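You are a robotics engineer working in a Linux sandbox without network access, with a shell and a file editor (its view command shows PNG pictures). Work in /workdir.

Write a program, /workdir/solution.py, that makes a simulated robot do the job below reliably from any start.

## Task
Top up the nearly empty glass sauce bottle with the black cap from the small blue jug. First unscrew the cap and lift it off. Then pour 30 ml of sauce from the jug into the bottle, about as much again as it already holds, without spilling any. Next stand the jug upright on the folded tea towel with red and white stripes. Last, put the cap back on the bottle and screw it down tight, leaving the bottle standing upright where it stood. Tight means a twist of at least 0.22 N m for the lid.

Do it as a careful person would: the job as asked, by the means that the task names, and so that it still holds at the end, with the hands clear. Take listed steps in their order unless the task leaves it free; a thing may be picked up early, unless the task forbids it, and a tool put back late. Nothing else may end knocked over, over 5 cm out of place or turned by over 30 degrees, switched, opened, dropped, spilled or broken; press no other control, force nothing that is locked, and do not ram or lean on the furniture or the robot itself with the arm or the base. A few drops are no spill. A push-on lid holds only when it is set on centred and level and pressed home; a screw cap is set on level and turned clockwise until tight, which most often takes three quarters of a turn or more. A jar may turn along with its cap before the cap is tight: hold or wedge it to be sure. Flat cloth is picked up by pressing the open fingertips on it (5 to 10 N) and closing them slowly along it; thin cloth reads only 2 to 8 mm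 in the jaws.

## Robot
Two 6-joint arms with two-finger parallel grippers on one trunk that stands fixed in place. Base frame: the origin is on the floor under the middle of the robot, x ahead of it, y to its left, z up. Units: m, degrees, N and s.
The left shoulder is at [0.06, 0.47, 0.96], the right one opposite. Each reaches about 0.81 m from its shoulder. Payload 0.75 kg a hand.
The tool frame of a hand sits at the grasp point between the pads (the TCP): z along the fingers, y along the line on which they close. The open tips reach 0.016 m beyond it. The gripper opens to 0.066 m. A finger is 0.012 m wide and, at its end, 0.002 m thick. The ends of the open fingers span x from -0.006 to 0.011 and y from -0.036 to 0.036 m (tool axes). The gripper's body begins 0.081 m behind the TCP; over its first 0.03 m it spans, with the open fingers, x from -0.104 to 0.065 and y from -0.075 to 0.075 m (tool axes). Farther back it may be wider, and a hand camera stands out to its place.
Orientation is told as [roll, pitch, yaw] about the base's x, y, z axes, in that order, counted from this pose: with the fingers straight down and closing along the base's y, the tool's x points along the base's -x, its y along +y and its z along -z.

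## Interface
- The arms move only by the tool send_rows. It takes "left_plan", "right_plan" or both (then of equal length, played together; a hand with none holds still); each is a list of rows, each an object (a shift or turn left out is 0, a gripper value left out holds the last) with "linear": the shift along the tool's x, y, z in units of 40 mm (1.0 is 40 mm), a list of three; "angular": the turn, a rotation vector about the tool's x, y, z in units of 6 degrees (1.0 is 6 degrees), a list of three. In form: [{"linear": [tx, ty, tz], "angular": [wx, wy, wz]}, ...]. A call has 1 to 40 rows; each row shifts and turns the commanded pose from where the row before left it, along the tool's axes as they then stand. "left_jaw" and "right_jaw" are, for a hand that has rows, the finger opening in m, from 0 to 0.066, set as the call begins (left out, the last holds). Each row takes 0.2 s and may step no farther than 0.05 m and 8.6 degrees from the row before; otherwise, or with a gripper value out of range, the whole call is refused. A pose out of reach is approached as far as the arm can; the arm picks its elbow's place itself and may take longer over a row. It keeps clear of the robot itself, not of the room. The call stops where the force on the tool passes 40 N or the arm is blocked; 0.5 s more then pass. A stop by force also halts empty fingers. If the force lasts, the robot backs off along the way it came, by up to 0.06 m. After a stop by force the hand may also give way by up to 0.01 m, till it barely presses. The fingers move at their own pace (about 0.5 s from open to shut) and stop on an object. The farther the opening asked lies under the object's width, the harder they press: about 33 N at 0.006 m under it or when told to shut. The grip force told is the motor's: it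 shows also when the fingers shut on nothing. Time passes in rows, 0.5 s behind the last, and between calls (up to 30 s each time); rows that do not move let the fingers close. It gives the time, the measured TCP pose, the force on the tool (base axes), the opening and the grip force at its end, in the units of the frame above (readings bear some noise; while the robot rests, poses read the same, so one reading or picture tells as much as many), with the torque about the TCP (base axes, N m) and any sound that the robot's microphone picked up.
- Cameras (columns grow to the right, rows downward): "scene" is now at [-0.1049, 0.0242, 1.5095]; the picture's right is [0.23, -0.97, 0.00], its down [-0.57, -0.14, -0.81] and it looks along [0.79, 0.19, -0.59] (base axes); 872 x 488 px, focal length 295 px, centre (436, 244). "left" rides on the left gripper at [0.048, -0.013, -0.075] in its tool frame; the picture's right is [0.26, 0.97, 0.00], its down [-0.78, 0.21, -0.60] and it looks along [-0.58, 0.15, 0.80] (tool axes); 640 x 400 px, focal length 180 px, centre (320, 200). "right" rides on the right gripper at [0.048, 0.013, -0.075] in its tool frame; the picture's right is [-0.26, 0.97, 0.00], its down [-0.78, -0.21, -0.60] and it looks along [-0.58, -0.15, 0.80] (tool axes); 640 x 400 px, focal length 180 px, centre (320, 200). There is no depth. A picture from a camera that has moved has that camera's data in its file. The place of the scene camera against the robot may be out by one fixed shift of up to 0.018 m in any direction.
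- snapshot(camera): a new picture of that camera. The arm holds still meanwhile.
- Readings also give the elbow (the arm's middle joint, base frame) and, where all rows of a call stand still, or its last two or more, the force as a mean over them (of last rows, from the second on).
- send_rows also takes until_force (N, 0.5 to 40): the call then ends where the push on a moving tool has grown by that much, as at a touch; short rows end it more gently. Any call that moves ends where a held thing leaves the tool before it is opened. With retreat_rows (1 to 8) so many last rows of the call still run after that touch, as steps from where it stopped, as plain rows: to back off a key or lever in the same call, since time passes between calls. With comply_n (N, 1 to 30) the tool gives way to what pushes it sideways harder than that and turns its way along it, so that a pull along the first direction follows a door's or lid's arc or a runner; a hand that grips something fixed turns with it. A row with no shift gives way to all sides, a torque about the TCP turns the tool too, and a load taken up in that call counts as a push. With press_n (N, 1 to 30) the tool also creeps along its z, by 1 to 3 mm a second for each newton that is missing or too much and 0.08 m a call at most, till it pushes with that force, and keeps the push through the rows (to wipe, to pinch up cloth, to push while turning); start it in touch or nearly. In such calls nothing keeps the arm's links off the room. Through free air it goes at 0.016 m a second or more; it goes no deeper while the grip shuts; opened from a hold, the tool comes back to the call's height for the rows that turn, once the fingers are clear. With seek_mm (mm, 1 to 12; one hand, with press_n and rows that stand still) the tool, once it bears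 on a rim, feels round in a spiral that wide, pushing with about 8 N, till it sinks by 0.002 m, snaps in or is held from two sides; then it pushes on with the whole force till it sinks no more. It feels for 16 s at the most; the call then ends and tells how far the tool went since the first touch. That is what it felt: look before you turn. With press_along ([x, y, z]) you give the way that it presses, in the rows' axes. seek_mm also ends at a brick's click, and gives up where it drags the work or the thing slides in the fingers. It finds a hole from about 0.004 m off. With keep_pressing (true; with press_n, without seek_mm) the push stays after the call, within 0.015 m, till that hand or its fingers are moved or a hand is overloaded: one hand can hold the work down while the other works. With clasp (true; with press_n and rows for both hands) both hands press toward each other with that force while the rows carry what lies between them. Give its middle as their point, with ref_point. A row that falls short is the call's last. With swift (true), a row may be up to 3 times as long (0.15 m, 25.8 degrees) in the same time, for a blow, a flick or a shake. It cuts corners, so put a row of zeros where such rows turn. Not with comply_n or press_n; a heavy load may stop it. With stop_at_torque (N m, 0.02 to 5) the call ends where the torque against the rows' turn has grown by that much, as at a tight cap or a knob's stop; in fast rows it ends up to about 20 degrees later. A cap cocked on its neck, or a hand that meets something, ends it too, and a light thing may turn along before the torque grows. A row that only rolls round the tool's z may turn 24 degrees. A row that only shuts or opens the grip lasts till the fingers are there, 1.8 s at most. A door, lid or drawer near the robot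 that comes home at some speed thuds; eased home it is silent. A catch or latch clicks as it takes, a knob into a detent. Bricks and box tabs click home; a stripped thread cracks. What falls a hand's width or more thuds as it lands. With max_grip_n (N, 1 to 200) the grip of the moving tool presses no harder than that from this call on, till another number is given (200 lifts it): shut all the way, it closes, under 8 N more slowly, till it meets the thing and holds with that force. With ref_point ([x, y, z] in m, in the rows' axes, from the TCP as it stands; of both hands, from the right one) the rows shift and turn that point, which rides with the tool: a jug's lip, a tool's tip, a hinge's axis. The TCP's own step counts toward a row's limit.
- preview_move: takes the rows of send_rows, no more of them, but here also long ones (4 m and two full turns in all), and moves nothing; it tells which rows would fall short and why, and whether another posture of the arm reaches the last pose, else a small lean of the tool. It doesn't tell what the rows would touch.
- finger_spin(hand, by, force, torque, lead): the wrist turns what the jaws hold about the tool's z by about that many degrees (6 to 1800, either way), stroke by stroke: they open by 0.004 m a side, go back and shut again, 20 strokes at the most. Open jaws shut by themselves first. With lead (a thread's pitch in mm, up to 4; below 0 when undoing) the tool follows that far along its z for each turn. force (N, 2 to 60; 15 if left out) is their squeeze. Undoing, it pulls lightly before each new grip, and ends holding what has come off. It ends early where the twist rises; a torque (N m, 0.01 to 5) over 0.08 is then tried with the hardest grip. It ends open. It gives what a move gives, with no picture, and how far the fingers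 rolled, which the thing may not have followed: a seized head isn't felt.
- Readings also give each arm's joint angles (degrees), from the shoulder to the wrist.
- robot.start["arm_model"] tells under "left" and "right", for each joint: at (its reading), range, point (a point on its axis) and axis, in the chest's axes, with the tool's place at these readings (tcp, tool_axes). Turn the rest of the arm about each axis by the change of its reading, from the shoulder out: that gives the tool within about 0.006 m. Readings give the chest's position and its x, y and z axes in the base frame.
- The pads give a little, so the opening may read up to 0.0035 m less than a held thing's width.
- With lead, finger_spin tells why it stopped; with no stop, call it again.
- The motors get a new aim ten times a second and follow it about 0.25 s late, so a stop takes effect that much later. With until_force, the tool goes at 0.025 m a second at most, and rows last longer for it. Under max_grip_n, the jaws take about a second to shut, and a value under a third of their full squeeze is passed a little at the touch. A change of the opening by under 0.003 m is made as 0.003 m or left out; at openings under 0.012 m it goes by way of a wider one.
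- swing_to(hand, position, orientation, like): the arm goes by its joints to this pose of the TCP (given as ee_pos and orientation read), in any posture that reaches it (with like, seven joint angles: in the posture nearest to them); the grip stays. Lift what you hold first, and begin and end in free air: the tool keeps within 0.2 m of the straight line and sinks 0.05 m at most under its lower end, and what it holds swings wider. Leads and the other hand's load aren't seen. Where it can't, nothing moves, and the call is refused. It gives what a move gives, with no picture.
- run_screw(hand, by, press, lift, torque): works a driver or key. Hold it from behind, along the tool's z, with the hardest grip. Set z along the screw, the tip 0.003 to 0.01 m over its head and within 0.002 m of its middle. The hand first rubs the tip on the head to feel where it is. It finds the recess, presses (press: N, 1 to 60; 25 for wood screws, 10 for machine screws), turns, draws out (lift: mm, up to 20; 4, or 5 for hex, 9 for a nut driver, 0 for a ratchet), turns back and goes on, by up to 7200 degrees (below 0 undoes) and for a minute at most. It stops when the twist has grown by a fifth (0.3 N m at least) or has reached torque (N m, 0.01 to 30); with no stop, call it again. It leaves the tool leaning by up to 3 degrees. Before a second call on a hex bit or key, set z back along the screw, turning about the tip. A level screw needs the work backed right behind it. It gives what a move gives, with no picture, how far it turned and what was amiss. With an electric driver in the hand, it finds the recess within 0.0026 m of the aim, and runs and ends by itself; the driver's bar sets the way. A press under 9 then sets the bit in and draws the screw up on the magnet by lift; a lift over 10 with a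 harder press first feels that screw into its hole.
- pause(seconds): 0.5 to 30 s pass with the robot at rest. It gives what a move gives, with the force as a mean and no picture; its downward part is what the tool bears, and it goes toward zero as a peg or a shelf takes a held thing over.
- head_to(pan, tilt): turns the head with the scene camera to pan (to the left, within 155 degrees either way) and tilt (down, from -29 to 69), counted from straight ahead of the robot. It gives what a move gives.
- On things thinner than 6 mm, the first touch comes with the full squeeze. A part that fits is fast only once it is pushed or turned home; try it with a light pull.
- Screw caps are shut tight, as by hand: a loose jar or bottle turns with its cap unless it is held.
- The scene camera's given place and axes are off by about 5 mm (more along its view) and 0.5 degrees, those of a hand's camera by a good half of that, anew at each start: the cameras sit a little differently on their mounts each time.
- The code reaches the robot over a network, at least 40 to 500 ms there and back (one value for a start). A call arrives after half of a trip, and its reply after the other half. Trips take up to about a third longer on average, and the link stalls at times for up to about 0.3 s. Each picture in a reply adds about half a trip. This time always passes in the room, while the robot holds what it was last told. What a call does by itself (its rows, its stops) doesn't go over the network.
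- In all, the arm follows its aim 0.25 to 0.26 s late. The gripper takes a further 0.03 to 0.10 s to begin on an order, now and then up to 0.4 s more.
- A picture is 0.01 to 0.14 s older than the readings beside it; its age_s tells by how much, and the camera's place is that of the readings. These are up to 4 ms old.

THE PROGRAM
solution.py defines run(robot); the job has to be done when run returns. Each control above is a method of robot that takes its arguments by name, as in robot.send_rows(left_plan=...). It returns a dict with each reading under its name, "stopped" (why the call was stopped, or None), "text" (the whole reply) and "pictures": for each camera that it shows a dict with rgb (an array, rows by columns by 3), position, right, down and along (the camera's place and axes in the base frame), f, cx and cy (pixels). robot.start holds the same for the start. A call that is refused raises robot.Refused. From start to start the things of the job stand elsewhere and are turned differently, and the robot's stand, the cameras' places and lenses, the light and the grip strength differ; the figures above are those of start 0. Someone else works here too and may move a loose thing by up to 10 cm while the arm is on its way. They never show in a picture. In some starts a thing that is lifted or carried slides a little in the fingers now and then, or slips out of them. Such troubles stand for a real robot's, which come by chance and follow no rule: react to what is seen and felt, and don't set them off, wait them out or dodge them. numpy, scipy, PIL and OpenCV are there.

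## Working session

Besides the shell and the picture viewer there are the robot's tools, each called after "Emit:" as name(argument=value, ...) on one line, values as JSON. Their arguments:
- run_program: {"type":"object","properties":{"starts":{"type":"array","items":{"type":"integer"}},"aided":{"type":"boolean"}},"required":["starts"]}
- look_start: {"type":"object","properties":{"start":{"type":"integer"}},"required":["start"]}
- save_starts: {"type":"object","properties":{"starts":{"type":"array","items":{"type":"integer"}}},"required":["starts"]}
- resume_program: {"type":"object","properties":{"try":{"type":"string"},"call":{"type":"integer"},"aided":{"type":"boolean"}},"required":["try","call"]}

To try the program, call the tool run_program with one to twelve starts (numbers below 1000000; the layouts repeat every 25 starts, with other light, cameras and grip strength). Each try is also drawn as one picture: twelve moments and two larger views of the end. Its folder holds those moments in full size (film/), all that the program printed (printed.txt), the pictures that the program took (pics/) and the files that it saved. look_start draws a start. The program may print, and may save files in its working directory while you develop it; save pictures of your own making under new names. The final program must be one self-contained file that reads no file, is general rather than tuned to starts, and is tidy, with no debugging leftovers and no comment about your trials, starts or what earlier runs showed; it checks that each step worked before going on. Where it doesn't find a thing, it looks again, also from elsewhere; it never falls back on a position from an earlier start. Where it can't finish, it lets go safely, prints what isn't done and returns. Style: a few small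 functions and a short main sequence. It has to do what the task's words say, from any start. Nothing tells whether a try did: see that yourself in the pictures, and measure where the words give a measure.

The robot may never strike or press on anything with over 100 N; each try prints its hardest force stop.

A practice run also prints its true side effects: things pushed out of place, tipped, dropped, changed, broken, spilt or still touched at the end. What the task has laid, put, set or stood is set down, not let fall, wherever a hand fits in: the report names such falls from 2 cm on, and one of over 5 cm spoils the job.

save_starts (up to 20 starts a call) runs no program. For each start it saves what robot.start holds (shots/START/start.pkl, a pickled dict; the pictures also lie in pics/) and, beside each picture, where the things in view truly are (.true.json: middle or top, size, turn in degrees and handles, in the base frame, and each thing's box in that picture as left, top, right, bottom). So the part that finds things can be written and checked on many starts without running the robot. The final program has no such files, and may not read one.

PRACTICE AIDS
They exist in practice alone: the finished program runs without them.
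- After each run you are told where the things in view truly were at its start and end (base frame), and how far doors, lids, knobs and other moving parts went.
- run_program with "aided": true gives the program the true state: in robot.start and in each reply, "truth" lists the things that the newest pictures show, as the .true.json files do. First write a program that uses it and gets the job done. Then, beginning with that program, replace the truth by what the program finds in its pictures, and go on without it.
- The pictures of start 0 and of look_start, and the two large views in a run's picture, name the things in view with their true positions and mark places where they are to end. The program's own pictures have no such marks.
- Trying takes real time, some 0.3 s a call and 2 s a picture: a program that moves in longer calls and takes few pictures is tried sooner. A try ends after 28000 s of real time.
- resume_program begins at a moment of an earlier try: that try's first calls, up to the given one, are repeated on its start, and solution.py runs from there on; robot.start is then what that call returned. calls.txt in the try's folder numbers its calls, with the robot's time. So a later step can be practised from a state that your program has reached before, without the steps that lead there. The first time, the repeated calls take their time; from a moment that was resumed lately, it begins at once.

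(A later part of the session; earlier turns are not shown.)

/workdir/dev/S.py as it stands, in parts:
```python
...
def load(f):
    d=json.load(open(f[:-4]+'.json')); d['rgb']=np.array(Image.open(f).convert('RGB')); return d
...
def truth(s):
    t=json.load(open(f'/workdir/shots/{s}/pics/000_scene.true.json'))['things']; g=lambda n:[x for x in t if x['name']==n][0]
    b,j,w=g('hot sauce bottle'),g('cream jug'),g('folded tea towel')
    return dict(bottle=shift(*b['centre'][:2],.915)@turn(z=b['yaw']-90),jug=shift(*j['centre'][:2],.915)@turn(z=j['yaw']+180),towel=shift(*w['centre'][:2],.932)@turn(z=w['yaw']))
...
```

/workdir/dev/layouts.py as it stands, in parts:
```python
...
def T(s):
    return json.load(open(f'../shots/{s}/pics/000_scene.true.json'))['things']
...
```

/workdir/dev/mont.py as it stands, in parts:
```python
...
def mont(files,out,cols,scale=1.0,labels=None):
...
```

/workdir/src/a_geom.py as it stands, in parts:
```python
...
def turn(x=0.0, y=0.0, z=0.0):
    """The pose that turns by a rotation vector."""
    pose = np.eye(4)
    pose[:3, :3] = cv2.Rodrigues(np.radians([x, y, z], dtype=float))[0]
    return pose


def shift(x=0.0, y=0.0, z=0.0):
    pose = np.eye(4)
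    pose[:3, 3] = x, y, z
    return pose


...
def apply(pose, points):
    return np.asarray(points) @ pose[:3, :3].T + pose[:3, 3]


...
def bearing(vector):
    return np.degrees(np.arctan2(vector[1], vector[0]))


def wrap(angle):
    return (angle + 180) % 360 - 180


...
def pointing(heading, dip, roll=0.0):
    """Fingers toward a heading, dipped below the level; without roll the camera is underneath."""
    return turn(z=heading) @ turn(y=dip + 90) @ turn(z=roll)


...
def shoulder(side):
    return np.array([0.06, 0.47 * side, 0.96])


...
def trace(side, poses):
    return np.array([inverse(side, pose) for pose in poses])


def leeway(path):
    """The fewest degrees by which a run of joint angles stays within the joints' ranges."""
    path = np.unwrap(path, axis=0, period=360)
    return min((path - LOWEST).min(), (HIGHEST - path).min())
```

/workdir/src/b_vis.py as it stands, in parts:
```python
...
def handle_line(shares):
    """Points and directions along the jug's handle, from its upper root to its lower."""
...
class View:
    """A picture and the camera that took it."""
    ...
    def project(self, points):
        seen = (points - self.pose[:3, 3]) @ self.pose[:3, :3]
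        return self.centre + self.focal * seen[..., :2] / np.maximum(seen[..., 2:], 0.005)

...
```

```bash
cd /workdir; cat dev/f5.py; echo ------; cat dev/f7.py; echo -----; cat dev/f3.py | head -40; echo ----; cat dev/bund.py | head -70; cat dev/sh.py dev/mont.py
```

```text
def axis_frame(pose):
    """The same axis and foot, without the turn about that axis."""
    sideways = np.cross([0, 0, 1], pose[:3, 2])
    return put(turn(*sideways / (norm(sideways) + 1e-9) * lean(pose)), pose[:3, 3])
NECK=lambda h,d:shift(z=.14)@pointing(h,d)@shift(-.003,0,-.008)
BODY=lambda h,d:shift(z=.076)@pointing(h,d)@shift(0,0,.02)
SHOTS=[]
def sight(hand,shape,guess,loose,tilt,twist,tag=''):
    v=hand.look(); T,q=locate(v,shape,guess,loose,tilt,twist)
    print(tag,hand.name,'q',round(q,2),'moved',((apply(T,[0,0,.15])-apply(guess,[0,0,.15]))*1000).round(1),spin(T@inv(guess)).round(1))
    SHOTS.append(dict(tag=tag,name=hand.name,rgb=v.rgb.astype(np.uint8),cam=v.pose,f=v.focal,c=v.centre,tool=hand.pose,opening=hand.opening,T=T,q=q,shape=shape,truth=hand.readings.get('truth'))); pickle.dump(SHOTS,open('shots.pkl','wb'))
    return T
def rel(R_):
    b,l=thing(R_,'hot sauce bottle'),thing(R_,'lid')
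    if b and l: print('   lid-bottle',round(norm(np.subtract(l['centre'],b['centre']))*1000,1),'yaw',wrap(l['yaw']-b['yaw']),'tilts',b['tilt'],l['tilt'],b['centre'],'F',R_['left_ft_force'],R_['right_ft_force'],'M',R_['left_moment'],R_['left_grip_width'],[x for x in heard(R_) if 'sound' in x or 'stopped' in x])
def roll(hand,by,**kw):
    n=int(np.ceil(abs(by)/10)); hand.aim=hand.aim@turn(z=by); return hand.send([{'angular':[0,0,by/n/6]}]*n,**kw)
def run(robot):
    R_=dict(robot.start); L,R=Hand(robot,'left',R_),Hand(robot,'right',R_)
    t=thing(R_,'hot sauce bottle'); B=shift(*t['centre'][:2],.915)@turn(z=t['yaw']-90)
    g=NECK(bearing(B[:3,3]-shoulder(1)),30)
    L.swing(axis_frame(B)@g@shift(z=-.12))
    for back,lo,ti in ((.11,.04,6),(.05,.01,3)):
        L.move(axis_frame(B)@g@shift(z=-back)); B=sight(L,BOTTLE,B,lo,ti,20,'pick')
    L.move(axis_frame(B)@g,.0015,step=.01); print('grip',L.grip(0))
    H=inv(L.pose)@B
    L.move(shift(z=.12)@L.pose)
    L.move(shift(.30,.06,1.05)@NECK(-65,30)); B=L.pose@H
    g=BODY(92,8); R.swing(axis_frame(B)@g@shift(z=-.16))
    for back,lo,ti in ((.14,.05,8),(.07,.01,3)):
        R.move(axis_frame(B)@g@shift(z=-back)); B=sight(R,BOTTLE,B,lo,ti,20,'take')
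    R.move(axis_frame(B)@g,.0015,step=.01); print('grip',R.grip(0))
    L.grip(OPEN); L.move(L.pose@shift(z=-.09)); B=sight(R,BOTTLE,B,.006,4,10,'held'); H=inv(R.pose)@B; print('H',pr(H))
    S=shift(.30,.04,1.05)@turn(z=120)@turn(y=30)@turn(z=-120)
    g=shift(z=.171)@pointing(-60,90,160)@shift(-.001,0,-.0045)
    L.swing(S@g@shift(z=-.09),jaw=.048); R.move(S@inv(axis_frame(B))@R.pose); B=sight(R,BOTTLE,R.pose@H,.004,3,10,'tilted'); print('H',pr(inv(R.pose)@B))
    for back,lo,ti in ((.09,.05,8),(.045,.01,3),(.022,.005,2)):
        L.move(axis_frame(B)@g@shift(z=-back)); B=sight(L,BOTTLE,B,lo,ti,20,'cap')
    L.move(axis_frame(B)@g,.001,step=.01); B=sight(L,BOTTLE,B,.004,2,10,'at'); print('cap in tool',pr(inv(L.pose)@B@shift(z=.171)),L.joints.round(0))
    print('grip',L.grip(0)); rel(R_); L0,R0=L.pose,R.pose
    print(roll(L,-320),L.joints.round(0),pr(inv(L0)@L.pose)[:20],pr(inv(R0)@R.pose)); rel(R_)
    L1=L.pose; R1=R.pose; roll(L,10); L.look()
    L.move(L.pose@shift(z=-.025),within=.001); rel(R_); R.look(); L.look()
    ax=L1[:3,:3]; y=R1[:3,1]; x=y-ax[:,2]*(y@ax[:,2]); x/=norm(x); M0=np.eye(4); M0[:3,0]=x; M0[:3,2]=-ax[:,2]; M0[:3,1]=np.cross(M0[:3,2],x); M0[:3,3]=apply(L1,[0,0,.0205-.0095])
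    def d():
        b,l=thing(R_,'hot sauce bottle'),thing(R_,'lid'); v=np.subtract(l['centre'],b['centre'])@M0[:3,:3]*1000; return f"({v[0]:.0f},{v[1]:.0f},{v[2]:.0f})t{b['tilt']},{l['tilt']}"
    C=inv(M0@shift(z=-.0095))@L1@turn(z=10)
    def go(*keys,rest=False):
        P=[L.pose]+[M@shift(dx/1000,0,h/1000)@turn(y=a)@C for dx,h,a in keys]
        L.follow(trace(1,[p for a,b in zip(P,P[1:]) for p in glide(a,b,.002,1.5)]),rest=rest); return d()
    Mb=M0
    for ox,oy,oz,al in ((0,0,0,12),(0,3,0,12),(0,-3,0,12),(3,0,0,12),(-3,0,0,12),(2,2,3,12),(-2,-2,-3,12),(0,4,0,18),(0,-4,0,18),(3,3,0,18),(-3,-3,0,18)):
        M=Mb@shift(ox/1000,oy/1000,oz/1000); R.move(R1,.001)
        L.move(M@shift(.004,0,.015)@turn(y=al)@C,.001); out=[(ox,oy,oz,al),d()]
        out+=['down',go((4,-4,al)),'slide',go((-4,-7,al)),'level',go((-3,-13,0),(0,-14,0))]
        print(*out,flush=True)
        b,l=thing(R_,'hot sauce bottle'),thing(R_,'lid')
        if norm(np.subtract(l['centre'],b['centre']))<.086: Mb=put(Mb,apply(L.pose,[0,0,.011])-(R.pose-R1)[:3,3])
        L.follow(trace(1,glide(L.pose,L.pose@shift(z=-.028),.005)))
------

def rel(R_,tag=''):
    b,l=thing(R_,'hot sauce bottle'),thing(R_,'lid')
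    if b and l: print(tag,'d',round(norm(np.subtract(l['centre'],b['centre']))*1000,1),'yaw',wrap(l['yaw']-b['yaw']),'byaw',b['yaw'],'tilts',b['tilt'],l['tilt'],b['centre'],'w',R_['left_grip_width'],[x[:150] for x in heard(R_) if 'sound' in x or 'stopped' in x or 'hear' in x],end=' ')
def roll(hand,by,per=10,**kw):
    n=int(np.ceil(abs(by)/per)); hand.aim=hand.aim@turn(z=by); return hand.send([{'angular':[0,0,by/n/6]}]*n,**kw)
def mk(robot,name,R_):
    h=Hand.__new__(Hand); h.robot,h.name,h.readings,h.side=robot,name,R_,1 if name=='left' else -1; h.bias=-SAG; h.aim=forward(h.side,h.joints-SAG); return h
def run(robot):
    R_=dict(robot.start); L,R=mk(robot,'left',R_),mk(robot,'right',R_)
    L1=L.pose; R1=R.pose
    L.move(L1@shift(z=-.025),.001); roll(L,20)
    up=-L1[:3,2]; x=np.array([0,0,-1.]); x=x-up*(x@up); x/=norm(x); M0=np.eye(4); M0[:3,:3]=np.array([x,np.cross(up,x),up]).T; M0[:3,3]=apply(L1,[0,0,.0205-.0095])
    C=inv(M0@shift(z=-.0095))@L1@turn(z=20)
    def d():
        b,l=thing(R_,'hot sauce bottle'),thing(R_,'lid'); v=np.subtract(l['centre'],b['centre'])@M0[:3,:3]*1000
        r=(inv(R.pose@inv(R1)@M0)@L.pose@inv(C))[:3,3]*1000
        return f"({v[0]:.0f},{v[1]:.0f},{v[2]:.0f})t{b['tilt']},{l['tilt']} r({r[0]:.0f},{r[1]:.0f},{r[2]:.1f})"
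    def go(*keys,rest=False):
        P=[L.pose]+[M@shift(dx/1000,0,h/1000)@turn(y=a)@C for dx,h,a in keys]
        L.follow(trace(1,[p for a,b in zip(P,P[1:]) for p in glide(a,b,.002,2)]),rest=rest); return d()
    Mb=M0
    for ox,oy,al in TRIALS:
        R.move(R1,.002); M=Mb@shift(ox/1000,oy/1000,0)
        L.move(M@shift(.005,0,.012)@turn(y=al)@C,.001); out=[(ox,oy,al),d()]
        out+=['down',go((5,-6,al))]; h=(inv(M)@L.pose@inv(C))[2,3]*1000
        out+=['up',go((5,h+2,al)),'slide',go((-6,h+1.5,al)),'level',go((-5,h-4,0)),'press',go((-1,h-10,0))]
        print(*out,flush=True)
        b,l=thing(R_,'hot sauce bottle'),thing(R_,'lid')
        if norm(np.subtract(l['centre'],b['centre']))<.086: Mb=put(Mb,apply(L.pose,[0,0,.011])-(R.pose-R1)[:3,3]); print('SEATED')
        L.follow(trace(1,glide(L.pose,L.pose@shift(z=-.025),.005)))
-----

def rel(R_,tag=''):
    b,l=thing(R_,'hot sauce bottle'),thing(R_,'lid')
    if b and l: print(tag,'d',round(norm(np.subtract(l['centre'],b['centre']))*1000,1),'yaw',wrap(l['yaw']-b['yaw']),'byaw',b['yaw'],'tilts',b['tilt'],l['tilt'],b['centre'],'w',R_['left_grip_width'],[x[:150] for x in heard(R_) if 'sound' in x or 'stopped' in x or 'hear' in x],end=' ')
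def roll(hand,by,per=10,**kw):
    n=int(np.ceil(abs(by)/per)); hand.aim=hand.aim@turn(z=by); return hand.send([{'angular':[0,0,by/n/6]}]*n,**kw)
def mk(robot,name,R_):
    h=Hand.__new__(Hand); h.robot,h.name,h.readings,h.side=robot,name,R_,1 if name=='left' else -1; h.bias=-SAG; h.aim=forward(h.side,h.joints-SAG); return h
def run(robot):
    R_=dict(robot.start); L,R=mk(robot,'left',R_),mk(robot,'right',R_)
    R0=R.pose; top=L.pose@shift(-.004,0,.028)
    P=top@shift(OFF[0],OFF[1],0)@shift(z=.012)@turn(OFF[2],OFF[3],0)@shift(z=-.012)
    def rep(tag): rel(R_,tag); print('L',(inv(P)@L.pose)[:3,3].round(4)*1000,L.joints[5].round(0),'R',((R.pose-R0)[:3,3]@P[:3,:3]).round(4)*1000,'Mz',round(np.dot(R_['left_moment'],P[:3,2]),2),'Fz',round(np.dot(R_['left_ft_force'],P[:3,2]),1))
    L.move(P@shift(z=-.018),.001); rep('over')
    L.follow(trace(1,glide(L.pose,P@shift(z=-.002),.003)),rest=False); rep('down')
    L.send([{}]*8,press_n=5); rep('press'); print(heard(R_))
    for k in range(8):
        s=roll(L,40,5,press_n=5,stop_at_torque=.3); rep('roll')
        if s: break
    R.look=lambda:robot.snapshot(camera='right'); R.look()
    for k in range(2):
        s=roll(L,10,2,stop_at_torque=.5); rep('more')
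----
from sh import *
NAMES='ringlo ringhi ringR ringr capr caplo half palelo palehi labR bandlo bandhi bandR sauceR saucelo level gz1 gz2 gr2 gz3 gr3 neck foot topR'.split()
P0=np.array([150.3,152,14.6,12.5,15,155,76,37,91,24.2,32,102,22,22.3,4,24,90,105,21,132,13,12.6,0.5,14.4])
def shape(p,kind,up=(0,0,1)):
    d=dict(zip(NAMES,p)); A=np.arange(-180,181,15.)
    ring=loft(np.stack([circle(z,r,A) for z in (d['ringlo'],d['ringhi']) for r in (d['ringR'],d['ringr'])],1))
    cap=loft([circle(d['caplo'],d['capr']),circle(170.3,d['capr']),circle(171,d['topR'])])
    arc=np.linspace(-d['half'],d['half'],14)
    pale=loft(np.stack([circle(d['palelo'],d['labR'],arc),circle(d['palehi'],d['labR'],arc)],1))
    whole=loft(np.stack([circle(d['bandlo'],d['labR'],arc),circle(d['palehi'],d['labR'],arc),circle(d['bandhi'],d['bandR'],arc)],1))
    top=circle(d['level'],d['sauceR']); top[:,2]-=(top[:,:2]@np.array(up)[:2])/up[2]
    sauce=loft([circle(d['saucelo'],d['sauceR']),top])
    glass=loft([circle(z,r) for z,r in ((d['foot'],24),(d['gz1'],24),(d['gz2'],d['gr2']),(d['gz3'],d['gr3']),(150,d['neck']))])
    S=[(ring+(cap if kind!='open' else []),'black',1,1),(sauce,'amber',1,1),([top],None,.6,1),(glass,None,.5,.148)]
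    if kind=='top': S+=[([circle(171,d['topR'])],None,1,1)]
    else: S+=[(pale,'pale',1,1),(whole,None,.6,1)]
    return S
def outl(view,part,dparts,pose,gap):
    pieces,_,_,highest=part; pts,nr=[],[]
    for i,piece in enumerate(pieces):
        full=np.hstack([piece]+[dp[0][i]-piece for dp in dparts]); pixels=view.project(apply(pose,piece))
        hull=cv2.convexHull(pixels.astype(np.float32),returnPoints=False)[:,0]; sides=pixels[np.roll(hull,-1)]-pixels[hull]; ln=norm(sides,axis=1)+1e-9; ends=np.cumsum(ln)
        at=np.arange(gap/2,min(ends[-1],2000),gap); k=np.searchsorted(ends,at); b=((ends[k]-at)/ln[k])[:,None]
        pts.append(full[hull[k]]*b+full[np.roll(hull,-1)[k]]*(1-b)); nr.append(sides[k,::-1]*[1,-1]/ln[k,None])
    pts,nr=np.vstack(pts),np.vstack(nr); beyond=view.project(apply(pose,pts[:,:3]))+.8*nr
    keep=(sample(view.silhouette(pieces,pose,2),2*beyond[None])[0]==0)&(pts[:,2]<highest); return pts[keep],nr[keep]
if __name__=='__main__':
    D=[]
    for run,idx in (('013_start0',[0,1,2,3,6,7,8,9,10,12,13,14]),('014_start12',[0,1,2,3,4,5,6,7,8,11]),('013_start7',[0,1,2,6,7,8]),('017_start12',[0,1,2,3])):
        S_=shots(run)
        for i in idx: s=S_[i]; D.append([view_of(s),s['T'],'top' if s['tag'] in('cap',) else 'open' if s['tag']=='open' else 'side',s['tag']])
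    p=P0.copy(); K=len(p)
    up=lambda d:(d[1][2,:3] if lean(d[1])>15 else (0,0,1))
    for d in D: d[1]=locate(d[0],shape(p,d[2],up(d)),d[1],.003,2,15)[0]
    for it,reach in enumerate((3,3,2.5,2,2,2,1.5,1.5)):
        Hs=np.eye(K)*.3; g=-.3*(p-P0); Q=[]
        for d in D:
            v=d[0]; S=shape(p,d[2],up(d)); d[1],q=fit(v,S,d[1],d[1],[.01]*3+[5,5,20],(reach,reach)); T=d[1]; Q.append(q)
            dS=[shape(p+.1*e,d[2],up(d)) for e in np.eye(K)]; Js,gs,ws=[],[],[]
            for j,part in enumerate(S):
                pts,nr=outl(v,part,[x[j] for x in dS],T,1.5)
                if len(pts)<4: continue
                X=apply(T,pts[:,:3]); px=v.project(X); gap,cl=nearest_edges(v,px,nr,reach,part[1])
                Jp=np.stack([((v.project(apply(T,pts[:,:3]+pts[:,3+3*k:6+3*k]))-px)*nr).sum(1)*10 for k in range(K)],1)
                Js.append(np.hstack([edge_rates(v,X,nr,apply(T,[0,0,.07])),Jp])); gs.append(gap); ws.append(cl*part[2]/(1+(gap/.7)**2))
            J,gp,w=np.vstack(Js),np.hstack(gs),np.hstack(ws); H=J.T@(w[:,None]*J); b=J.T@(w*gp); Hi=inv(H[:6,:6]+np.diag([1e3]*3+[.01]*3))
            Hs+=H[6:,6:]-H[6:,:6]@Hi@H[:6,6:]; g+=b[6:]-H[6:,:6]@Hi@b[:6]
        p=p+1.5*np.linalg.solve(Hs,g); print(it,np.mean(Q).round(3),p.round(1))
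    print(dict(zip(NAMES,p.round(2).tolist()))); pickle.dump((p,[(d[1],d[2]) for d in D]),open('/tmp/bund.pkl','wb'))
    mont([overlay(D[i][0],[(shape(p,D[i][2],up(D[i])),D[i][1])],flip=True,size=(300,520),pad=10) for i in (0,2,4,6,8,10,12,13,14,17,19,21)],'/tmp/a.png',6)
from S import *
import sys
def shots(run): return pickle.load(open(f'/workdir/runs/{run}/shots.pkl','rb'))
def view_of(s):
    c=s['cam']; v=View(dict(rgb=s['rgb'],f=s['f'],cx=s['c'][0],cy=s['c'][1],right=c[:3,0],down=c[:3,1],along=c[:3,2],position=c[:3,3]))
    if s['tool'] is not None: v.hide(finger_shape(s['opening']),s['tool'])
    return v
if __name__=='__main__':
    S_=shots(sys.argv[1]); idx=eval(sys.argv[2]) if len(sys.argv)>2 else range(len(S_))
    mont([overlay(view_of(S_[i]),[(S_[i].get('shape',BOTTLE),S_[i]['T'])],flip=S_[i]['tool'] is not None,size=(300,420),pad=15) for i in idx],'/tmp/a.png',6,labels=[f"{i} {S_[i]['tag']} {S_[i]['q']:.2f}" for i in idx])
import sys,numpy as np
from PIL import Image,ImageDraw
def mont(files,out,cols,scale=1.0,labels=None):
    ims=[Image.open(f).convert('RGB') if isinstance(f,str) else f for f in files]
    ims=[i.resize((int(i.width*scale),int(i.height*scale)),Image.LANCZOS) for i in ims]
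    w=max(i.width for i in ims);h=max(i.height for i in ims)
    rows=(len(ims)+cols-1)//cols
    M=Image.new('RGB',(w*cols,h*rows))
    for k,i in enumerate(ims):
        M.paste(i,((k%cols)*w,(k//cols)*h))
        ImageDraw.Draw(M).text(((k%cols)*w+3,(k//cols)*h+3),str(labels[k] if labels else k),fill=(255,255,0))
    M.save(out)
```

View /workdir/start0/pics/000_scene.png

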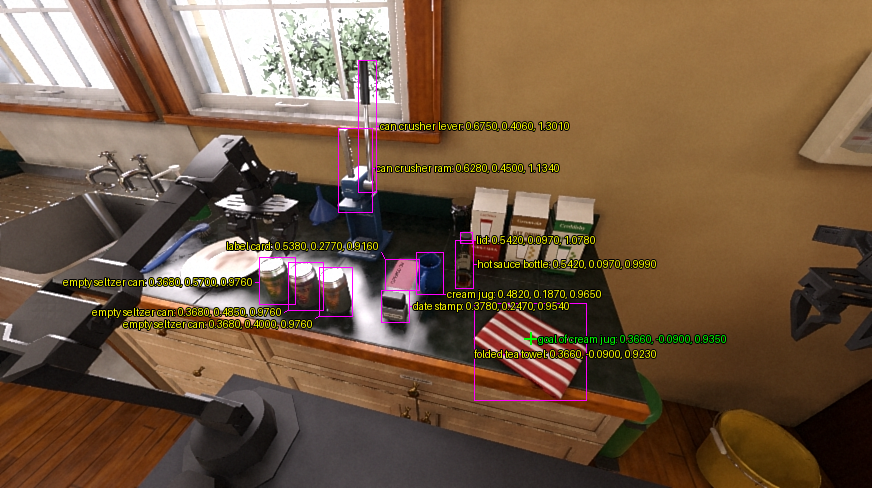

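```bash
cd /workdir/dev; cat layouts.py; python3 - <<'E'
from S import *
for s in range(25):
    t=truth(s); j=t['jug']; b=t['bottle']; w=t['towel']
    dL=lambda T:norm((T[:3,3]-shoulder(1))[:2]); dR=lambda T:norm((T[:3,3]-shoulder(-1))[:2])
    print(s,'jug',j[:2,3].round(2),'dL %.2f dR %.2f'%(dL(j),dR(j)),'spout-reach %4.0f'%wrap(bearing(j[:3,0])-bearing(j[:3,3]-shoulder(1))),'| bottle',b[:2,3].round(2),'dL %.2f dR %.2f'%(dL(b),dR(b)),'| towel',w[:2,3].round(2),'dL %.2f dR %.2f'%(dL(w),dR(w)))
E
```

```text
from lib0 import *
from PIL import Image,ImageDraw
from mont import mont
def T(s):
    return json.load(open(f'../shots/{s}/pics/000_scene.true.json'))['things']
def layout(s):
    t=T(s); g=lambda n:[x for x in t if x['name']==n]
    L=dict(bottle=g('hot sauce bottle')[0],jug=g('cream jug')[0],towel=g('folded tea towel')[0],stamp=g('date stamp'),cans=g('empty seltzer can'),ram=g('can crusher ram'),other=[x for x in t if x['name'] not in('hot sauce bottle','cream jug','folded tea towel','date stamp','empty seltzer can','lid','can crusher ram','can crusher lever','label card')])
    return L
if __name__=='__main__':
  ims=[]
  for s in range(25):
    L=layout(s); im=Image.new('RGB',(340,200),'white'); d=ImageDraw.Draw(im)
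    f=lambda x,y:((.65-y)*310,(.85-x)*310)
    def circ(c,r,col): a,b=f(*c[:2]); d.ellipse([a-r*310,b-r*310,a+r*310,b+r*310],fill=col)
    def box(c,sz,yaw,col):
        d.polygon([f(*(np.array(c)+rot([0,0,yaw])@[a*sz[0]/2,b*sz[1]/2,0])[:2]) for a,b in((1,1),(1,-1),(-1,-1),(-1,1))],fill=col)
    for x in np.arange(.3,.85,.1): d.line([f(x,.7),f(x,-.5)],fill=(230,230,230))
    for y in np.arange(-.4,.7,.1): d.line([f(.2,y),f(.9,y)],fill=(230,230,230) if abs(y)>.01 else (150,150,150))
    box(L['towel']['centre'],L['towel']['size'],L['towel']['yaw'],(255,150,150))
    circ(L['bottle']['centre'],.024,(160,0,0)); j=L['jug']; circ(j['centre'],.037,'blue'); circ(np.array(j['centre'])+.06*dirv(j['yaw']),.013,'blue')
    b=L['bottle']; circ(np.array(b['centre'])+.028*dirv(b['yaw']),.007,'green')
    for x in L['stamp']: box(x['centre'],x['size'],x['yaw'],'black')
    for x in L['cans']: circ(x['centre'],.033,'orange')
    for x in L['ram']:
        circ(x['centre'],.05,'cyan')
        for k in range(3): box([x['centre'][0]+.072,x['centre'][1]-.4-.115*k,0],[.095,.095],0,'gray')
    for x in L['other']: print(s,x['name'],x['centre'],x.get('size'))
    ims.append(im)
  mont(ims,'/tmp/a.png',5)
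0 jug [0.48 0.19] dL 0.51 dR 0.78 spout-reach   34 | bottle [0.54 0.1 ] dL 0.61 dR 0.74 | towel [ 0.37 -0.09] dL 0.64 dR 0.49
1 jug [0.48 0.25] dL 0.48 dR 0.83 spout-reach   28 | bottle [0.55 0.11] dL 0.61 dR 0.76 | towel [ 0.45 -0.06] dL 0.65 dR 0.57
2 jug [0.51 0.11] dL 0.57 dR 0.73 spout-reach   40 | bottle [ 0.4 -0. ] dL 0.58 dR 0.58 | towel [ 0.55 -0.21] dL 0.83 dR 0.55
3 jug [0.34 0.19] dL 0.40 dR 0.71 spout-reach  139 | bottle [0.57 0.14] dL 0.61 dR 0.79 | towel [ 0.4  -0.01] dL 0.59 dR 0.57
4 jug [0.53 0.1 ] dL 0.60 dR 0.74 spout-reach  -56 | bottle [0.43 0.07] dL 0.55 dR 0.66 | towel [ 0.5  -0.24] dL 0.83 dR 0.49
5 jug [0.53 0.27] dL 0.51 dR 0.88 spout-reach    7 | bottle [0.6  0.15] dL 0.63 dR 0.83 | towel [ 0.44 -0.07] dL 0.66 dR 0.55
6 jug [0.39 0.11] dL 0.49 dR 0.67 spout-reach -159 | bottle [0.54 0.16] dL 0.57 dR 0.79 | towel [ 0.52 -0.09] dL 0.72 dR 0.60
7 jug [0.51 0.16] dL 0.55 dR 0.77 spout-reach   37 | bottle [0.51 0.03] dL 0.63 dR 0.67 | towel [ 0.46 -0.13] dL 0.72 dR 0.53
8 jug [0.55 0.11] dL 0.61 dR 0.76 spout-reach   45 | bottle [0.44 0.06] dL 0.56 dR 0.65 | towel [ 0.51 -0.1 ] dL 0.73 dR 0.58
9 jug [0.6  0.16] dL 0.62 dR 0.83 spout-reach -154 | bottle [0.5  0.05] dL 0.61 dR 0.68 | towel [ 0.49 -0.16] dL 0.76 dR 0.53
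10 jug [0.62 0.07] dL 0.69 dR 0.78 spout-reach  -38 | bottle [0.46 0.1 ] dL 0.55 dR 0.70 | towel [ 0.49 -0.29] dL 0.87 dR 0.46
11 jug [0.44 0.23] dL 0.45 dR 0.79 spout-reach  104 | bottle [0.63 0.23] dL 0.62 dR 0.91 | towel [ 0.42 -0.01] dL 0.60 dR 0.58
12 jug [0.48 0.17] dL 0.52 dR 0.77 spout-reach   35 | bottle [0.4  0.01] dL 0.58 dR 0.59 | towel [ 0.35 -0.17] dL 0.70 dR 0.42
13 jug [0.46 0.24] dL 0.46 dR 0.82 spout-reach   26 | bottle [0.56 0.1 ] dL 0.63 dR 0.76 | towel [ 0.5 -0.1] dL 0.72 dR 0.58
14 jug [0.57 0.14] dL 0.61 dR 0.79 spout-reach   47 | bottle [0.42 0.06] dL 0.55 dR 0.64 | towel [ 0.52 -0.14] dL 0.76 dR 0.56
15 jug [0.57 0.16] dL 0.60 dR 0.82 spout-reach   27 | bottle [0.41 0.09] dL 0.52 dR 0.66 | towel [ 0.41 -0.1 ] dL 0.67 dR 0.51
16 jug [0.48 0.19] dL 0.50 dR 0.78 spout-reach  -42 | bottle [0.6  0.05] dL 0.68 dR 0.75 | towel [ 0.4  -0.09] dL 0.65 dR 0.51
17 jug [0.48 0.09] dL 0.57 dR 0.70 spout-reach   42 | bottle [ 0.42 -0.06] dL 0.64 dR 0.55 | towel [ 0.48 -0.19] dL 0.78 dR 0.50
18 jug [0.57 0.09] dL 0.64 dR 0.76 spout-reach   30 | bottle [ 0.53 -0.05] dL 0.70 dR 0.63 | towel [ 0.46 -0.25] dL 0.83 dR 0.46
19 jug [0.53 0.12] dL 0.59 dR 0.75 spout-reach   70 | bottle [0.36 0.04] dL 0.53 dR 0.59 | towel [ 0.36 -0.14] dL 0.68 dR 0.44
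20 jug [0.46 0.19] dL 0.49 dR 0.77 spout-reach   -8 | bottle [0.61 0.15] dL 0.63 dR 0.83 | towel [ 0.53 -0.07] dL 0.72 dR 0.62
21 jug [0.53 0.29] dL 0.51 dR 0.89 spout-reach  -11 | bottle [0.66 0.29] dL 0.63 dR 0.97 | towel [0.43 0.03] dL 0.57 dR 0.62
22 jug [0.39 0.19] dL 0.43 dR 0.74 spout-reach -139 | bottle [0.5  0.06] dL 0.60 dR 0.69 | towel [ 0.49 -0.12] dL 0.73 dR 0.55
23 jug [0.39 0.13] dL 0.48 dR 0.69 spout-reach   46 | bottle [ 0.42 -0.  ] dL 0.59 dR 0.59 | towel [ 0.4 -0.2] dL 0.75 dR 0.43
24 jug [0.48 0.14] dL 0.54 dR 0.74 spout-reach   38 | bottle [0.46 0.03] dL 0.60 dR 0.64 | towel [ 0.36 -0.16] dL 0.69 dR 0.43
```

```bash
cd /workdir/dev; cat > loop.py <<'E'
from S import *
def lattice(x,y,z,n=3): return np.array(list(product(np.linspace(*x,n),np.linspace(*y,n),np.linspace(*z,n))))/1000
def fingers(op):
    P=[]
    for z in np.arange(16,-56,-3.):
        f=lambda v:np.interp(-z,[-16,0,32,55],v)
        for x in np.linspace(f([-2,-6,-17.5,-26]),f([8,11,17.5,26]),5):
            for y in (f([-.6,1,4.5,5]),f([1.5,8,22,28])): P.append([x,y+op*500,z])
    P=np.array(P)/1000; return np.vstack([P,P*[1,-1,1]])
BODYP=np.vstack([lattice((-26,27),(-75,75),(-81,-111),5),lattice((40,62),(-25,25),(-72,-92)),lattice((-110,-26),(-21,21),(-98,-143)),lattice((-40,40),(-40,40),(-111,-240),4)])
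HL=handle_line(np.linspace(0,1,60))[0]
def jugdist(P):
    r=np.hypot(P[:,0],P[:,1]); R=np.interp(P[:,2]*1000,[0,16,36.6,59.4,77.3,91.5,100],[26.4,32.5,37.3,33.4,28.8,29.8,30.4])/1000
    body=np.hypot(np.maximum(r-R,0),np.maximum(P[:,2]-.1,0))+np.minimum(r-R,0)*(P[:,2]<.1)
    return np.minimum(body,norm(P[:,None]-HL,axis=2).min(1)-.005)
def grasp(s,head,dip,deep):
    p,t=[a[0] for a in handle_line([s])]; z=pointing(head,dip)[:3,2]; c=np.cross(z,t); c/=norm(c); x=np.cross(c,z)
    if x[2]>0: c,x=-c,-x
    G=np.eye(4); G[:3]=np.array([x,c,z,p]).T; return G@shift(z=-deep),np.degrees(np.arcsin(z@t)),np.degrees(np.arcsin(c[1]))
if __name__=='__main__':
  for s in (.25,.3,.35,.4,.45,.5,.55,.6):
    p,t=[a[0] for a in handle_line([s])]; print('s',s,(p*1000).round(),'slope',round(np.degrees(np.arctan2(-t[2],-t[0]))))
    for dip in (15,25,35,45):
        out=[]
        for head in (-130,-115,-100,-90,-80,-65,-50):
            G,cr,sk=grasp(s,head,dip,.003)
            best=max((min(jugdist(apply(G@shift(0,oy,-b),np.vstack([fingers(op),BODYP]))).min() for b in (0,.005,.01,.02)),op) for op in (.022,.026,.03,.034) for oy in (0,))
            out.append('%4.1f/%2.0f x%3.0f k%3.0f h%3.0f'%(best[0]*1000,best[1]*1000,cr,sk,apply(G,BODYP)[:,2].min()*1000))
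        print('  dip',dip,' | '.join(out))
E
python3 loop.py
```

```text
s 0.25 [-56.   0.  85.] slope 19
  dip 15 -12.2/22 x 42 k  3 h 31 | -0.6/22 x 28 k  7 h 31 |  5.8/34 x 14 k 11 h 30 |  6.3/34 x  5 k 14 h 30 |  6.6/34 x -4 k 17 h 30 |  6.7/34 x-17 k 23 h 31 |  6.9/34 x-30 k 31 h 32
  dip 25 -5.8/30 x 44 k 16 h 52 |  2.8/30 x 30 k 18 h 50 |  5.5/34 x 17 k 21 h 49 |  6.5/34 x  8 k 24 h 49 |  7.2/34 x -0 k 27 h 49 |  7.9/34 x-13 k 33 h 50 |  8.5/34 x-24 k 40 h 52
  dip 35 -1.7/34 x 43 k-30 h 70 |  3.3/34 x 31 k 30 h 71 |  5.2/34 x 19 k 31 h 69 |  6.6/34 x 11 k 33 h 68 |  7.6/34 x  3 k 36 h 68 |  8.7/34 x -8 k 41 h 69 |  9.6/34 x-18 k 49 h 73
  dip 45  1.4/34 x 42 k-44 h 89 |  8.0/34 x 31 k-42 h 91 |  5.5/34 x 21 k 42 h 90 |  6.7/34 x 14 k 43 h 89 |  8.0/34 x  7 k 45 h 88 |  9.4/34 x -3 k 50 h 90 | 10.2/34 x-11 k 56 h 93
s 0.3 [-60.   0.  83.] slope 31
  dip 15 -15.8/22 x 42 k -8 h 29 | -2.5/22 x 29 k  1 h 29 |  4.9/34 x 16 k  8 h 29 |  6.1/34 x  8 k 13 h 29 |  6.6/34 x -1 k 18 h 30 |  7.2/34 x-12 k 26 h 32 |  8.0/34 x-23 k 36 h 35
  dip 25 -10.5/22 x 46 k  5 h 47 |  0.7/26 x 33 k 11 h 47 |  5.0/34 x 21 k 17 h 47 |  5.9/34 x 13 k 22 h 48 |  6.8/34 x  5 k 26 h 48 |  7.9/34 x -6 k 34 h 51 |  9.0/34 x-16 k 44 h 55
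  dip 35 -6.7/22 x 48 k 19 h 67 |  2.4/34 x 36 k 23 h 66 |  4.1/34 x 25 k 27 h 66 |  5.5/34 x 17 k 31 h 67 |  6.7/34 x 10 k 35 h 68 |  8.3/34 x -0 k 42 h 70 |  9.6/34 x -9 k 51 h 74
  dip 45 -2.0/22 x 49 k-34 h 89 |  3.5/34 x 38 k 35 h 88 |  4.3/34 x 28 k 38 h 86 |  5.3/34 x 21 k 41 h 87 |  6.5/34 x 15 k 44 h 87 |  8.5/34 x  6 k 50 h 89 |  9.9/34 x -1 k 57 h 92
s 0.35 [-64.   0.  81.] slope 43
  dip 15 -18.6/22 x 39 k-18 h 32 | -3.6/22 x 28 k -6 h 31 |  4.8/30 x 17 k  5 h 31 |  6.2/34 x 10 k 11 h 31 |  6.7/34 x  3 k 18 h 32 |  7.6/34 x -7 k 28 h 35 |  8.7/34 x-16 k 40 h 37
  dip 25 -16.9/22 x 46 k -7 h 47 | -2.1/22 x 35 k  3 h 47 |  5.1/34 x 24 k 13 h 48 |  5.9/34 x 17 k 19 h 48 |  6.6/34 x 10 k 25 h 50 |  7.9/34 x  0 k 35 h 53 |  9.2/34 x -8 k 45 h 53
  dip 35 -13.4/22 x 51 k  6 h 64 | -0.2/26 x 40 k 14 h 65 |  3.8/34 x 30 k 22 h 66 |  4.9/34 x 23 k 27 h 67 |  6.1/34 x 17 k 33 h 68 |  7.8/34 x  8 k 41 h 71 |  9.3/34 x  0 k 51 h 70
  dip 45 -6.5/34 x 55 k 21 h 84 |  2.8/34 x 44 k 26 h 84 |  3.6/34 x 35 k 32 h 84 |  4.4/34 x 29 k 36 h 85 |  5.5/34 x 23 k 41 h 87 |  7.3/34 x 15 k 48 h 90 |  9.2/34 x  9 k 57 h 88
s 0.4 [-67.   0.  77.] slope 55
  dip 15 -20.3/22 x 35 k-26 h 33 | -4.8/22 x 27 k-12 h 34 |  5.3/30 x 18 k  1 h 34 |  6.7/34 x 12 k  9 h 34 |  7.1/34 x  7 k 17 h 34 |  8.0/34 x -1 k 29 h 33 |  9.2/34 x -8 k 42 h 32
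  dip 25 -21.2/22 x 43 k-19 h 51 | -5.2/22 x 34 k -5 h 51 |  5.1/34 x 26 k  7 h 51 |  6.1/34 x 20 k 15 h 51 |  6.7/34 x 15 k 23 h 50 |  7.9/34 x  7 k 34 h 49 |  9.2/34 x  1 k 46 h 49
  dip 35 -21.0/22 x 51 k -9 h 67 | -5.2/22 x 42 k  4 h 67 |  4.1/34 x 33 k 15 h 68 |  4.8/34 x 28 k 22 h 69 |  5.7/34 x 23 k 29 h 68 |  7.3/34 x 16 k 40 h 67 |  8.9/34 x 10 k 50 h 66
  dip 45 -17.8/22 x 57 k  4 h 83 | -4.1/22 x 49 k 14 h 83 |  3.3/34 x 40 k 24 h 84 |  4.1/34 x 35 k 30 h 86 |  5.0/34 x 30 k 36 h 86 |  6.5/34 x 24 k 45 h 84 |  8.2/34 x 18 k 55 h 83
s 0.45 [-69.   0.  74.] slope 66
  dip 15 -20.0/22 x 29 k-32 h 28 | -4.7/22 x 24 k-17 h 28 |  5.3/30 x 18 k -3 h 28 |  7.3/34 x 14 k  6 h 28 |  7.6/34 x 10 k 15 h 28 |  8.3/34 x  4 k 29 h 28 |  9.4/34 x -1 k 42 h 29
  dip 25 -18.4/22 x 38 k-28 h 45 | -6.6/22 x 33 k-12 h 45 |  4.2/30 x 27 k  2 h 45 |  6.7/34 x 23 k 11 h 45 |  7.0/34 x 19 k 19 h 45 |  7.9/34 x 14 k 32 h 45 |  9.1/34 x  9 k 45 h 45
  dip 35 -16.2/22 x 47 k-22 h 62 | -7.9/22 x 42 k -7 h 62 |  3.0/30 x 36 k  7 h 62 |  5.2/34 x 32 k 16 h 62 |  5.7/34 x 28 k 24 h 62 |  6.8/34 x 23 k 36 h 62 |  8.2/34 x 18 k 49 h 62
  dip 45 -13.2/22 x 56 k-14 h 80 | -6.0/22 x 50 k  1 h 80 |  1.9/30 x 44 k 14 h 80 |  4.1/34 x 40 k 22 h 80 |  4.7/34 x 37 k 30 h 80 |  6.0/34 x 32 k 41 h 79 |  7.5/34 x 28 k 52 h 79
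s 0.5 [-70.   0.  69.] slope 77
  dip 15 -17.7/22 x 23 k-37 h 25 | -3.3/22 x 20 k-21 h 25 |  5.7/30 x 17 k -6 h 25 |  7.9/34 x 15 k  3 h 25 |  8.1/34 x 12 k 13 h 25 |  8.6/34 x  9 k 27 h 25 |  9.5/34 x  7 k 42 h 26
  dip 25 -16.0/22 x 33 k-34 h 41 | -5.1/22 x 30 k-19 h 41 |  4.0/26 x 27 k -4 h 41 |  7.2/34 x 24 k  6 h 41 |  7.4/34 x 22 k 15 h 41 |  7.8/34 x 19 k 30 h 41 |  8.8/34 x 17 k 44 h 42
  dip 35 -12.6/22 x 42 k-32 h 58 | -3.5/22 x 39 k-16 h 58 |  1.9/26 x 36 k -1 h 58 |  5.6/34 x 34 k  9 h 58 |  6.0/34 x 32 k 18 h 58 |  6.5/34 x 29 k 32 h 58 |  7.6/34 x 26 k 46 h 59
  dip 45 -12.6/22 x 52 k-28 h 75 | -4.2/22 x 49 k-12 h 75 | -0.1/30 x 46 k  3 h 75 |  3.9/34 x 44 k 12 h 75 |  4.8/34 x 42 k 21 h 75 |  5.8/34 x 39 k 35 h 75 |  7.1/34 x 36 k 48 h 76
s 0.55 [-71.   0.  65.] slope 88
  dip 15 -14.4/22 x 16 k-40 h 24 | -0.9/22 x 16 k-25 h 23 |  6.2/30 x 15 k -9 h 23 |  8.6/34 x 15 k  1 h 23 |  8.6/34 x 15 k 11 h 23 |  8.8/34 x 14 k 25 h 23 |  9.4/34 x 14 k 40 h 24
  dip 25 -14.7/22 x 26 k-39 h 40 | -2.4/22 x 26 k-24 h 39 |  3.4/26 x 25 k -9 h 39 |  6.6/34 x 25 k  1 h 39 |  7.9/34 x 25 k 11 h 39 |  7.9/34 x 24 k 26 h 39 |  8.4/34 x 24 k 41 h 40
  dip 35 -14.1/22 x 36 k-39 h 56 | -3.7/22 x 36 k-24 h 56 |  0.5/22 x 35 k -9 h 56 |  3.9/34 x 35 k  1 h 56 |  6.3/34 x 35 k 11 h 56 |  6.6/34 x 34 k 26 h 56 |  7.3/34 x 34 k 41 h 56
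  dip 45 -13.1/22 x 46 k-38 h 73 | -3.9/26 x 46 k-23 h 73 | -3.1/22 x 45 k -8 h 73 |  0.7/34 x 45 k  2 h 73 |  3.7/34 x 45 k 12 h 73 |  5.8/34 x 44 k 27 h 73 |  6.9/34 x 44 k 41 h 73
s 0.6 [-71.   0.  60.] slope 98
  dip 15 -17.6/22 x 10 k-41 h 17 | -3.9/22 x 11 k-27 h 17 |  5.8/26 x 13 k-12 h 17 |  8.3/34 x 15 k -2 h 16 |  9.1/34 x 16 k  8 h 17 |  9.0/34 x 18 k 23 h 17 |  9.3/34 x 20 k 38 h 17
  dip 25 -15.8/22 x 20 k-43 h 33 | -2.7/22 x 21 k-28 h 33 |  3.1/22 x 23 k-14 h 33 |  5.6/30 x 25 k -4 h 33 |  7.8/34 x 26 k  6 h 33 |  8.2/34 x 28 k 21 h 33 |  8.1/34 x 30 k 37 h 33
  dip 35 -14.2/22 x 30 k-44 h 50 | -3.6/26 x 31 k-30 h 50 | -1.5/22 x 33 k-15 h 49 |  1.9/22 x 35 k -6 h 49 |  4.7/34 x 36 k  4 h 49 |  6.8/34 x 38 k 19 h 49 |  7.2/34 x 40 k 35 h 50
  dip 45 -15.6/22 x 39 k-45 h 67 | -4.3/22 x 41 k-32 h 67 | -3.9/34 x 43 k-18 h 66 | -2.7/22 x 44 k -8 h 66 |  0.6/34 x 46 k  2 h 66 |  4.3/34 x 48 k 17 h 66 |  6.8/34 x 50 k 33 h 67
```

```bash
cd /workdir/dev; cat > feas.py <<'E'
from loop import *
def obstacles(s):
    t=json.load(open(f'/workdir/shots/{s}/pics/000_scene.true.json'))['things']; O=[]
    for x in t:
        if x['name'] in('date stamp','empty seltzer can'): O.append((shift(*x['centre'])@turn(z=x['yaw']),np.array(x['size'])/2))
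        if x['name']=='can crusher ram':
            O.append((shift(x['centre'][0]+.02,x['centre'][1],1.1),np.array([.07,.05,.2])))
            for k in range(3): O.append((shift(x['centre'][0]+.072,x['centre'][1]-.4-.115*k,1.03),np.array([.048,.048,.12])))
    return O
def gap(O,P): return min([norm(np.maximum(np.abs(apply(inv(T),P))-h,0),axis=1).min() for T,h in O]+[P[:,2].min()-.915])
if __name__=='__main__':
  C=[]
  for s in (.25,.3,.35,.4,.45,.5):
    for dip in (20,25,30,35,40,45):
        for head in (-100,-90,-80,-70,-60,-50,-40):
            G,cr,sk=grasp(s,head,dip,.003); cl=min(jugdist(apply(G@shift(0,0,-b),np.vstack([fingers(.032),BODYP]))).min() for b in (0,.01,.02))
            if cl>.005 and abs(cr)<30:
                M=np.diag([1,-1,1,1.]); C+=[(G,cr,abs(sk),(s,head,dip)),(M@G@M,cr,abs(sk),(s,-head,dip))]
  print(len(C))
  for s in range(25):
    J=truth(s)['jug']; O=obstacles(s); res=[]
    for G,cr,sk,tag in C:
        T=J@G; lw=leeway(trace(1,[T@shift(z=-.08),T,shift(z=.12)@T]))
        if lw>4:
            g=min(gap(O,apply(T@shift(z=-b),np.vstack([BODYP,fingers(.032)[::7]]))) for b in (0,.04,.08)); res.append((sk,cr,g,lw,tag))
    out=[]
    for kmax in (15,25,35,45,60):
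        r=[x for x in res if x[0]<=kmax]; b=max(r,key=lambda x:min(x[2],.035)-1e-4*abs(x[1])) if r else None
        out.append('%2d gap%3.0f x%3.0f %-16s'%(len(r),b[2]*1000,b[1],b[4]) if b else '%-31s'%'-')
    print('%2d'%s,'|'.join(out))
E
python3 feas.py
```

```text
372
 0 11 gap  0 x 13 (0.35, -90, 20) |33 gap  3 x 17 (0.25, -100, 25)|70 gap 17 x 11 (0.25, -90, 35) |131 gap 29 x-27 (0.25, 50, 20)  |218 gap 29 x-27 (0.25, 50, 20)  
 1 11 gap  2 x 26 (0.4, -100, 25) |33 gap  4 x 17 (0.25, -100, 25)|79 gap 30 x-19 (0.25, 60, 20)  |160 gap 30 x-19 (0.25, 60, 20)  |269 gap 30 x-19 (0.25, 60, 20)  
 2 11 gap  3 x 22 (0.4, -100, 20) |33 gap 19 x 16 (0.25, -100, 20)|70 gap 19 x 16 (0.25, -100, 20)|107 gap 33 x 14 (0.25, -90, 45) |134 gap 33 x 14 (0.25, -90, 45) 
 3 10 gap 42 x 16 (0.4, -90, 20)  |22 gap 42 x 11 (0.4, -80, 20)  |43 gap 43 x -0 (0.35, -70, 20) |74 gap 43 x -0 (0.35, -70, 20) |104 gap 43 x -0 (0.35, -70, 20) 
 4 11 gap 15 x 27 (0.45, 90, 30)  |31 gap 26 x 17 (0.25, 100, 25) |49 gap 37 x 17 (0.3, 90, 35)   |71 gap 39 x 14 (0.25, 90, 45)  |132 gap 41 x -1 (0.3, 50, 45)   
 5 15 gap 20 x 24 (0.5, 90, 25)   |51 gap 37 x  2 (0.3, 80, 20)   |121 gap 45 x -0 (0.25, 80, 25)  |215 gap 35 x  0 (0.3, 70, 30)   |339 gap 35 x  0 (0.3, 70, 30)   
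 6  6 gap 32 x 13 (0.35, 90, 20)  | 6 gap 32 x 13 (0.35, 90, 20)  | 6 gap 32 x 13 (0.35, 90, 20)  | 6 gap 32 x 13 (0.35, 90, 20)  | 6 gap 32 x 13 (0.35, 90, 20)  
 7 11 gap  4 x 22 (0.4, -100, 20) |33 gap 20 x 16 (0.25, -100, 20)|70 gap 20 x 16 (0.25, -100, 20)|112 gap 33 x 14 (0.25, -90, 45) |159 gap 37 x  1 (0.45, 40, 20)  
 8 11 gap 38 x 22 (0.4, -100, 20) |33 gap 35 x  7 (0.25, -90, 20) |70 gap 35 x  7 (0.25, -90, 20) |102 gap 37 x  5 (0.25, -80, 40) |142 gap 37 x  5 (0.25, -80, 40) 
 9 -                              |-                              |-                              |-                              |-                              
10  3 gap 22 x 18 (0.45, 90, 20)  |15 gap 33 x 23 (0.45, 80, 30)  |41 gap 35 x  7 (0.35, 70, 30)  |67 gap 41 x -3 (0.3, 60, 35)   |92 gap 41 x -3 (0.3, 60, 35)   
11  7 gap 36 x 18 (0.45, -90, 20) |19 gap 42 x 11 (0.4, -80, 20)  |43 gap 52 x  4 (0.35, -70, 25) |87 gap 59 x  0 (0.3, -70, 30)  |149 gap 62 x  0 (0.3, -60, 40)  
12 11 gap  0 x 13 (0.35, -90, 20) |33 gap  0 x  2 (0.3, -80, 20)  |70 gap 11 x 11 (0.25, -90, 35) |129 gap 29 x-27 (0.25, 50, 20)  |210 gap 29 x-27 (0.25, 50, 20)  
13 11 gap  6 x 27 (0.45, -90, 30) |34 gap 41 x 20 (0.5, 70, 25)   |85 gap 59 x  7 (0.35, 70, 30)  |174 gap 59 x  0 (0.3, 70, 30)   |297 gap 62 x  0 (0.3, 60, 40)   
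14 11 gap 36 x 27 (0.45, -90, 30) |33 gap 34 x 17 (0.35, -90, 25) |66 gap 42 x 10 (0.3, -80, 35)  |88 gap 39 x -2 (0.25, -70, 40) |135 gap 46 x  0 (0.25, -70, 45) 
15 11 gap 37 x 23 (0.45, -90, 25) |33 gap 39 x  2 (0.3, -80, 20)  |70 gap 49 x -0 (0.25, -80, 25) |117 gap 45 x  0 (0.3, -70, 30)  |189 gap 44 x  0 (0.3, -60, 40)  
16 11 gap  2 x 26 (0.4, 100, 25)  |33 gap  9 x 16 (0.25, 100, 20) |70 gap 17 x 11 (0.25, 90, 35)  |108 gap 30 x 14 (0.25, 90, 45)  |165 gap 36 x 10 (0.4, -50, 35)  
17 11 gap  2 x 26 (0.4, -100, 25) |33 gap  4 x 17 (0.25, -100, 25)|70 gap 17 x 11 (0.25, -90, 35) |107 gap 23 x 12 (0.25, -90, 40) |136 gap 23 x 12 (0.25, -90, 40) 
18  9 gap 12 x 17 (0.5, -80, 20)  |29 gap 25 x -2 (0.25, -80, 20) |62 gap 28 x 17 (0.35, -80, 35) |105 gap 27 x -2 (0.25, -70, 40) |147 gap 33 x  0 (0.25, -70, 45) 
19 10 gap 40 x 13 (0.35, -90, 20) |19 gap 39 x  7 (0.25, -90, 20) |27 gap 39 x  7 (0.25, -90, 20) |66 gap 39 x  1 (0.35, -60, 30) |128 gap 62 x  0 (0.3, -60, 40)  
20 15 gap 22 x 13 (0.35, 90, 20)  |51 gap 33 x -2 (0.25, 80, 20)  |123 gap 33 x -2 (0.25, 80, 20)  |219 gap 33 x -2 (0.25, 80, 20)  |343 gap 33 x -2 (0.25, 80, 20)  
21 12 gap 40 x 13 (0.35, 90, 20)  |47 gap 39 x  2 (0.3, 80, 20)   |117 gap 43 x -0 (0.35, 70, 20)  |211 gap 43 x -0 (0.35, 70, 20)  |335 gap 43 x -0 (0.35, 70, 20)  
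22 10 gap 36 x 29 (0.5, 90, 30)   |24 gap 36 x 29 (0.5, 90, 30)   |46 gap 36 x 10 (0.3, 80, 35)   |74 gap 36 x 10 (0.3, 80, 35)   |83 gap 36 x 10 (0.3, 80, 35)   
23 11 gap  2 x 26 (0.4, -100, 25) |33 gap  4 x 17 (0.25, -100, 25)|68 gap 17 x 11 (0.25, -90, 35) |93 gap 23 x 12 (0.25, -90, 40) |164 gap 26 x-27 (0.25, 40, 30)  
24 11 gap  2 x 26 (0.4, -100, 25) |33 gap  3 x 17 (0.25, -100, 25)|70 gap 17 x 11 (0.25, -90, 35) |108 gap 23 x 14 (0.25, -90, 45) |157 gap 26 x-27 (0.25, 40, 30)  
```

```bash
cd /workdir/dev; cat > rect.py <<'E'
from S import *
import sys
ims=[]
for s in eval(sys.argv[1]):
    v=View(load(f'/workdir/shots/{s}/pics/000_scene.png')); c=v.project(np.array([.5,.08,.95])); 
    im=Image.fromarray(v.rgb.astype(np.uint8)).crop((int(c[0]-170),int(c[1]-110),int(c[0]+190),int(c[1]+130))).resize((720,480),Image.BICUBIC); ims.append(im)
mont(ims,'/tmp/a.png',2,labels=eval(sys.argv[1]))
E
python3 rect.py "[3,9,11,21,10,15]"
```

```text
(no output)
```

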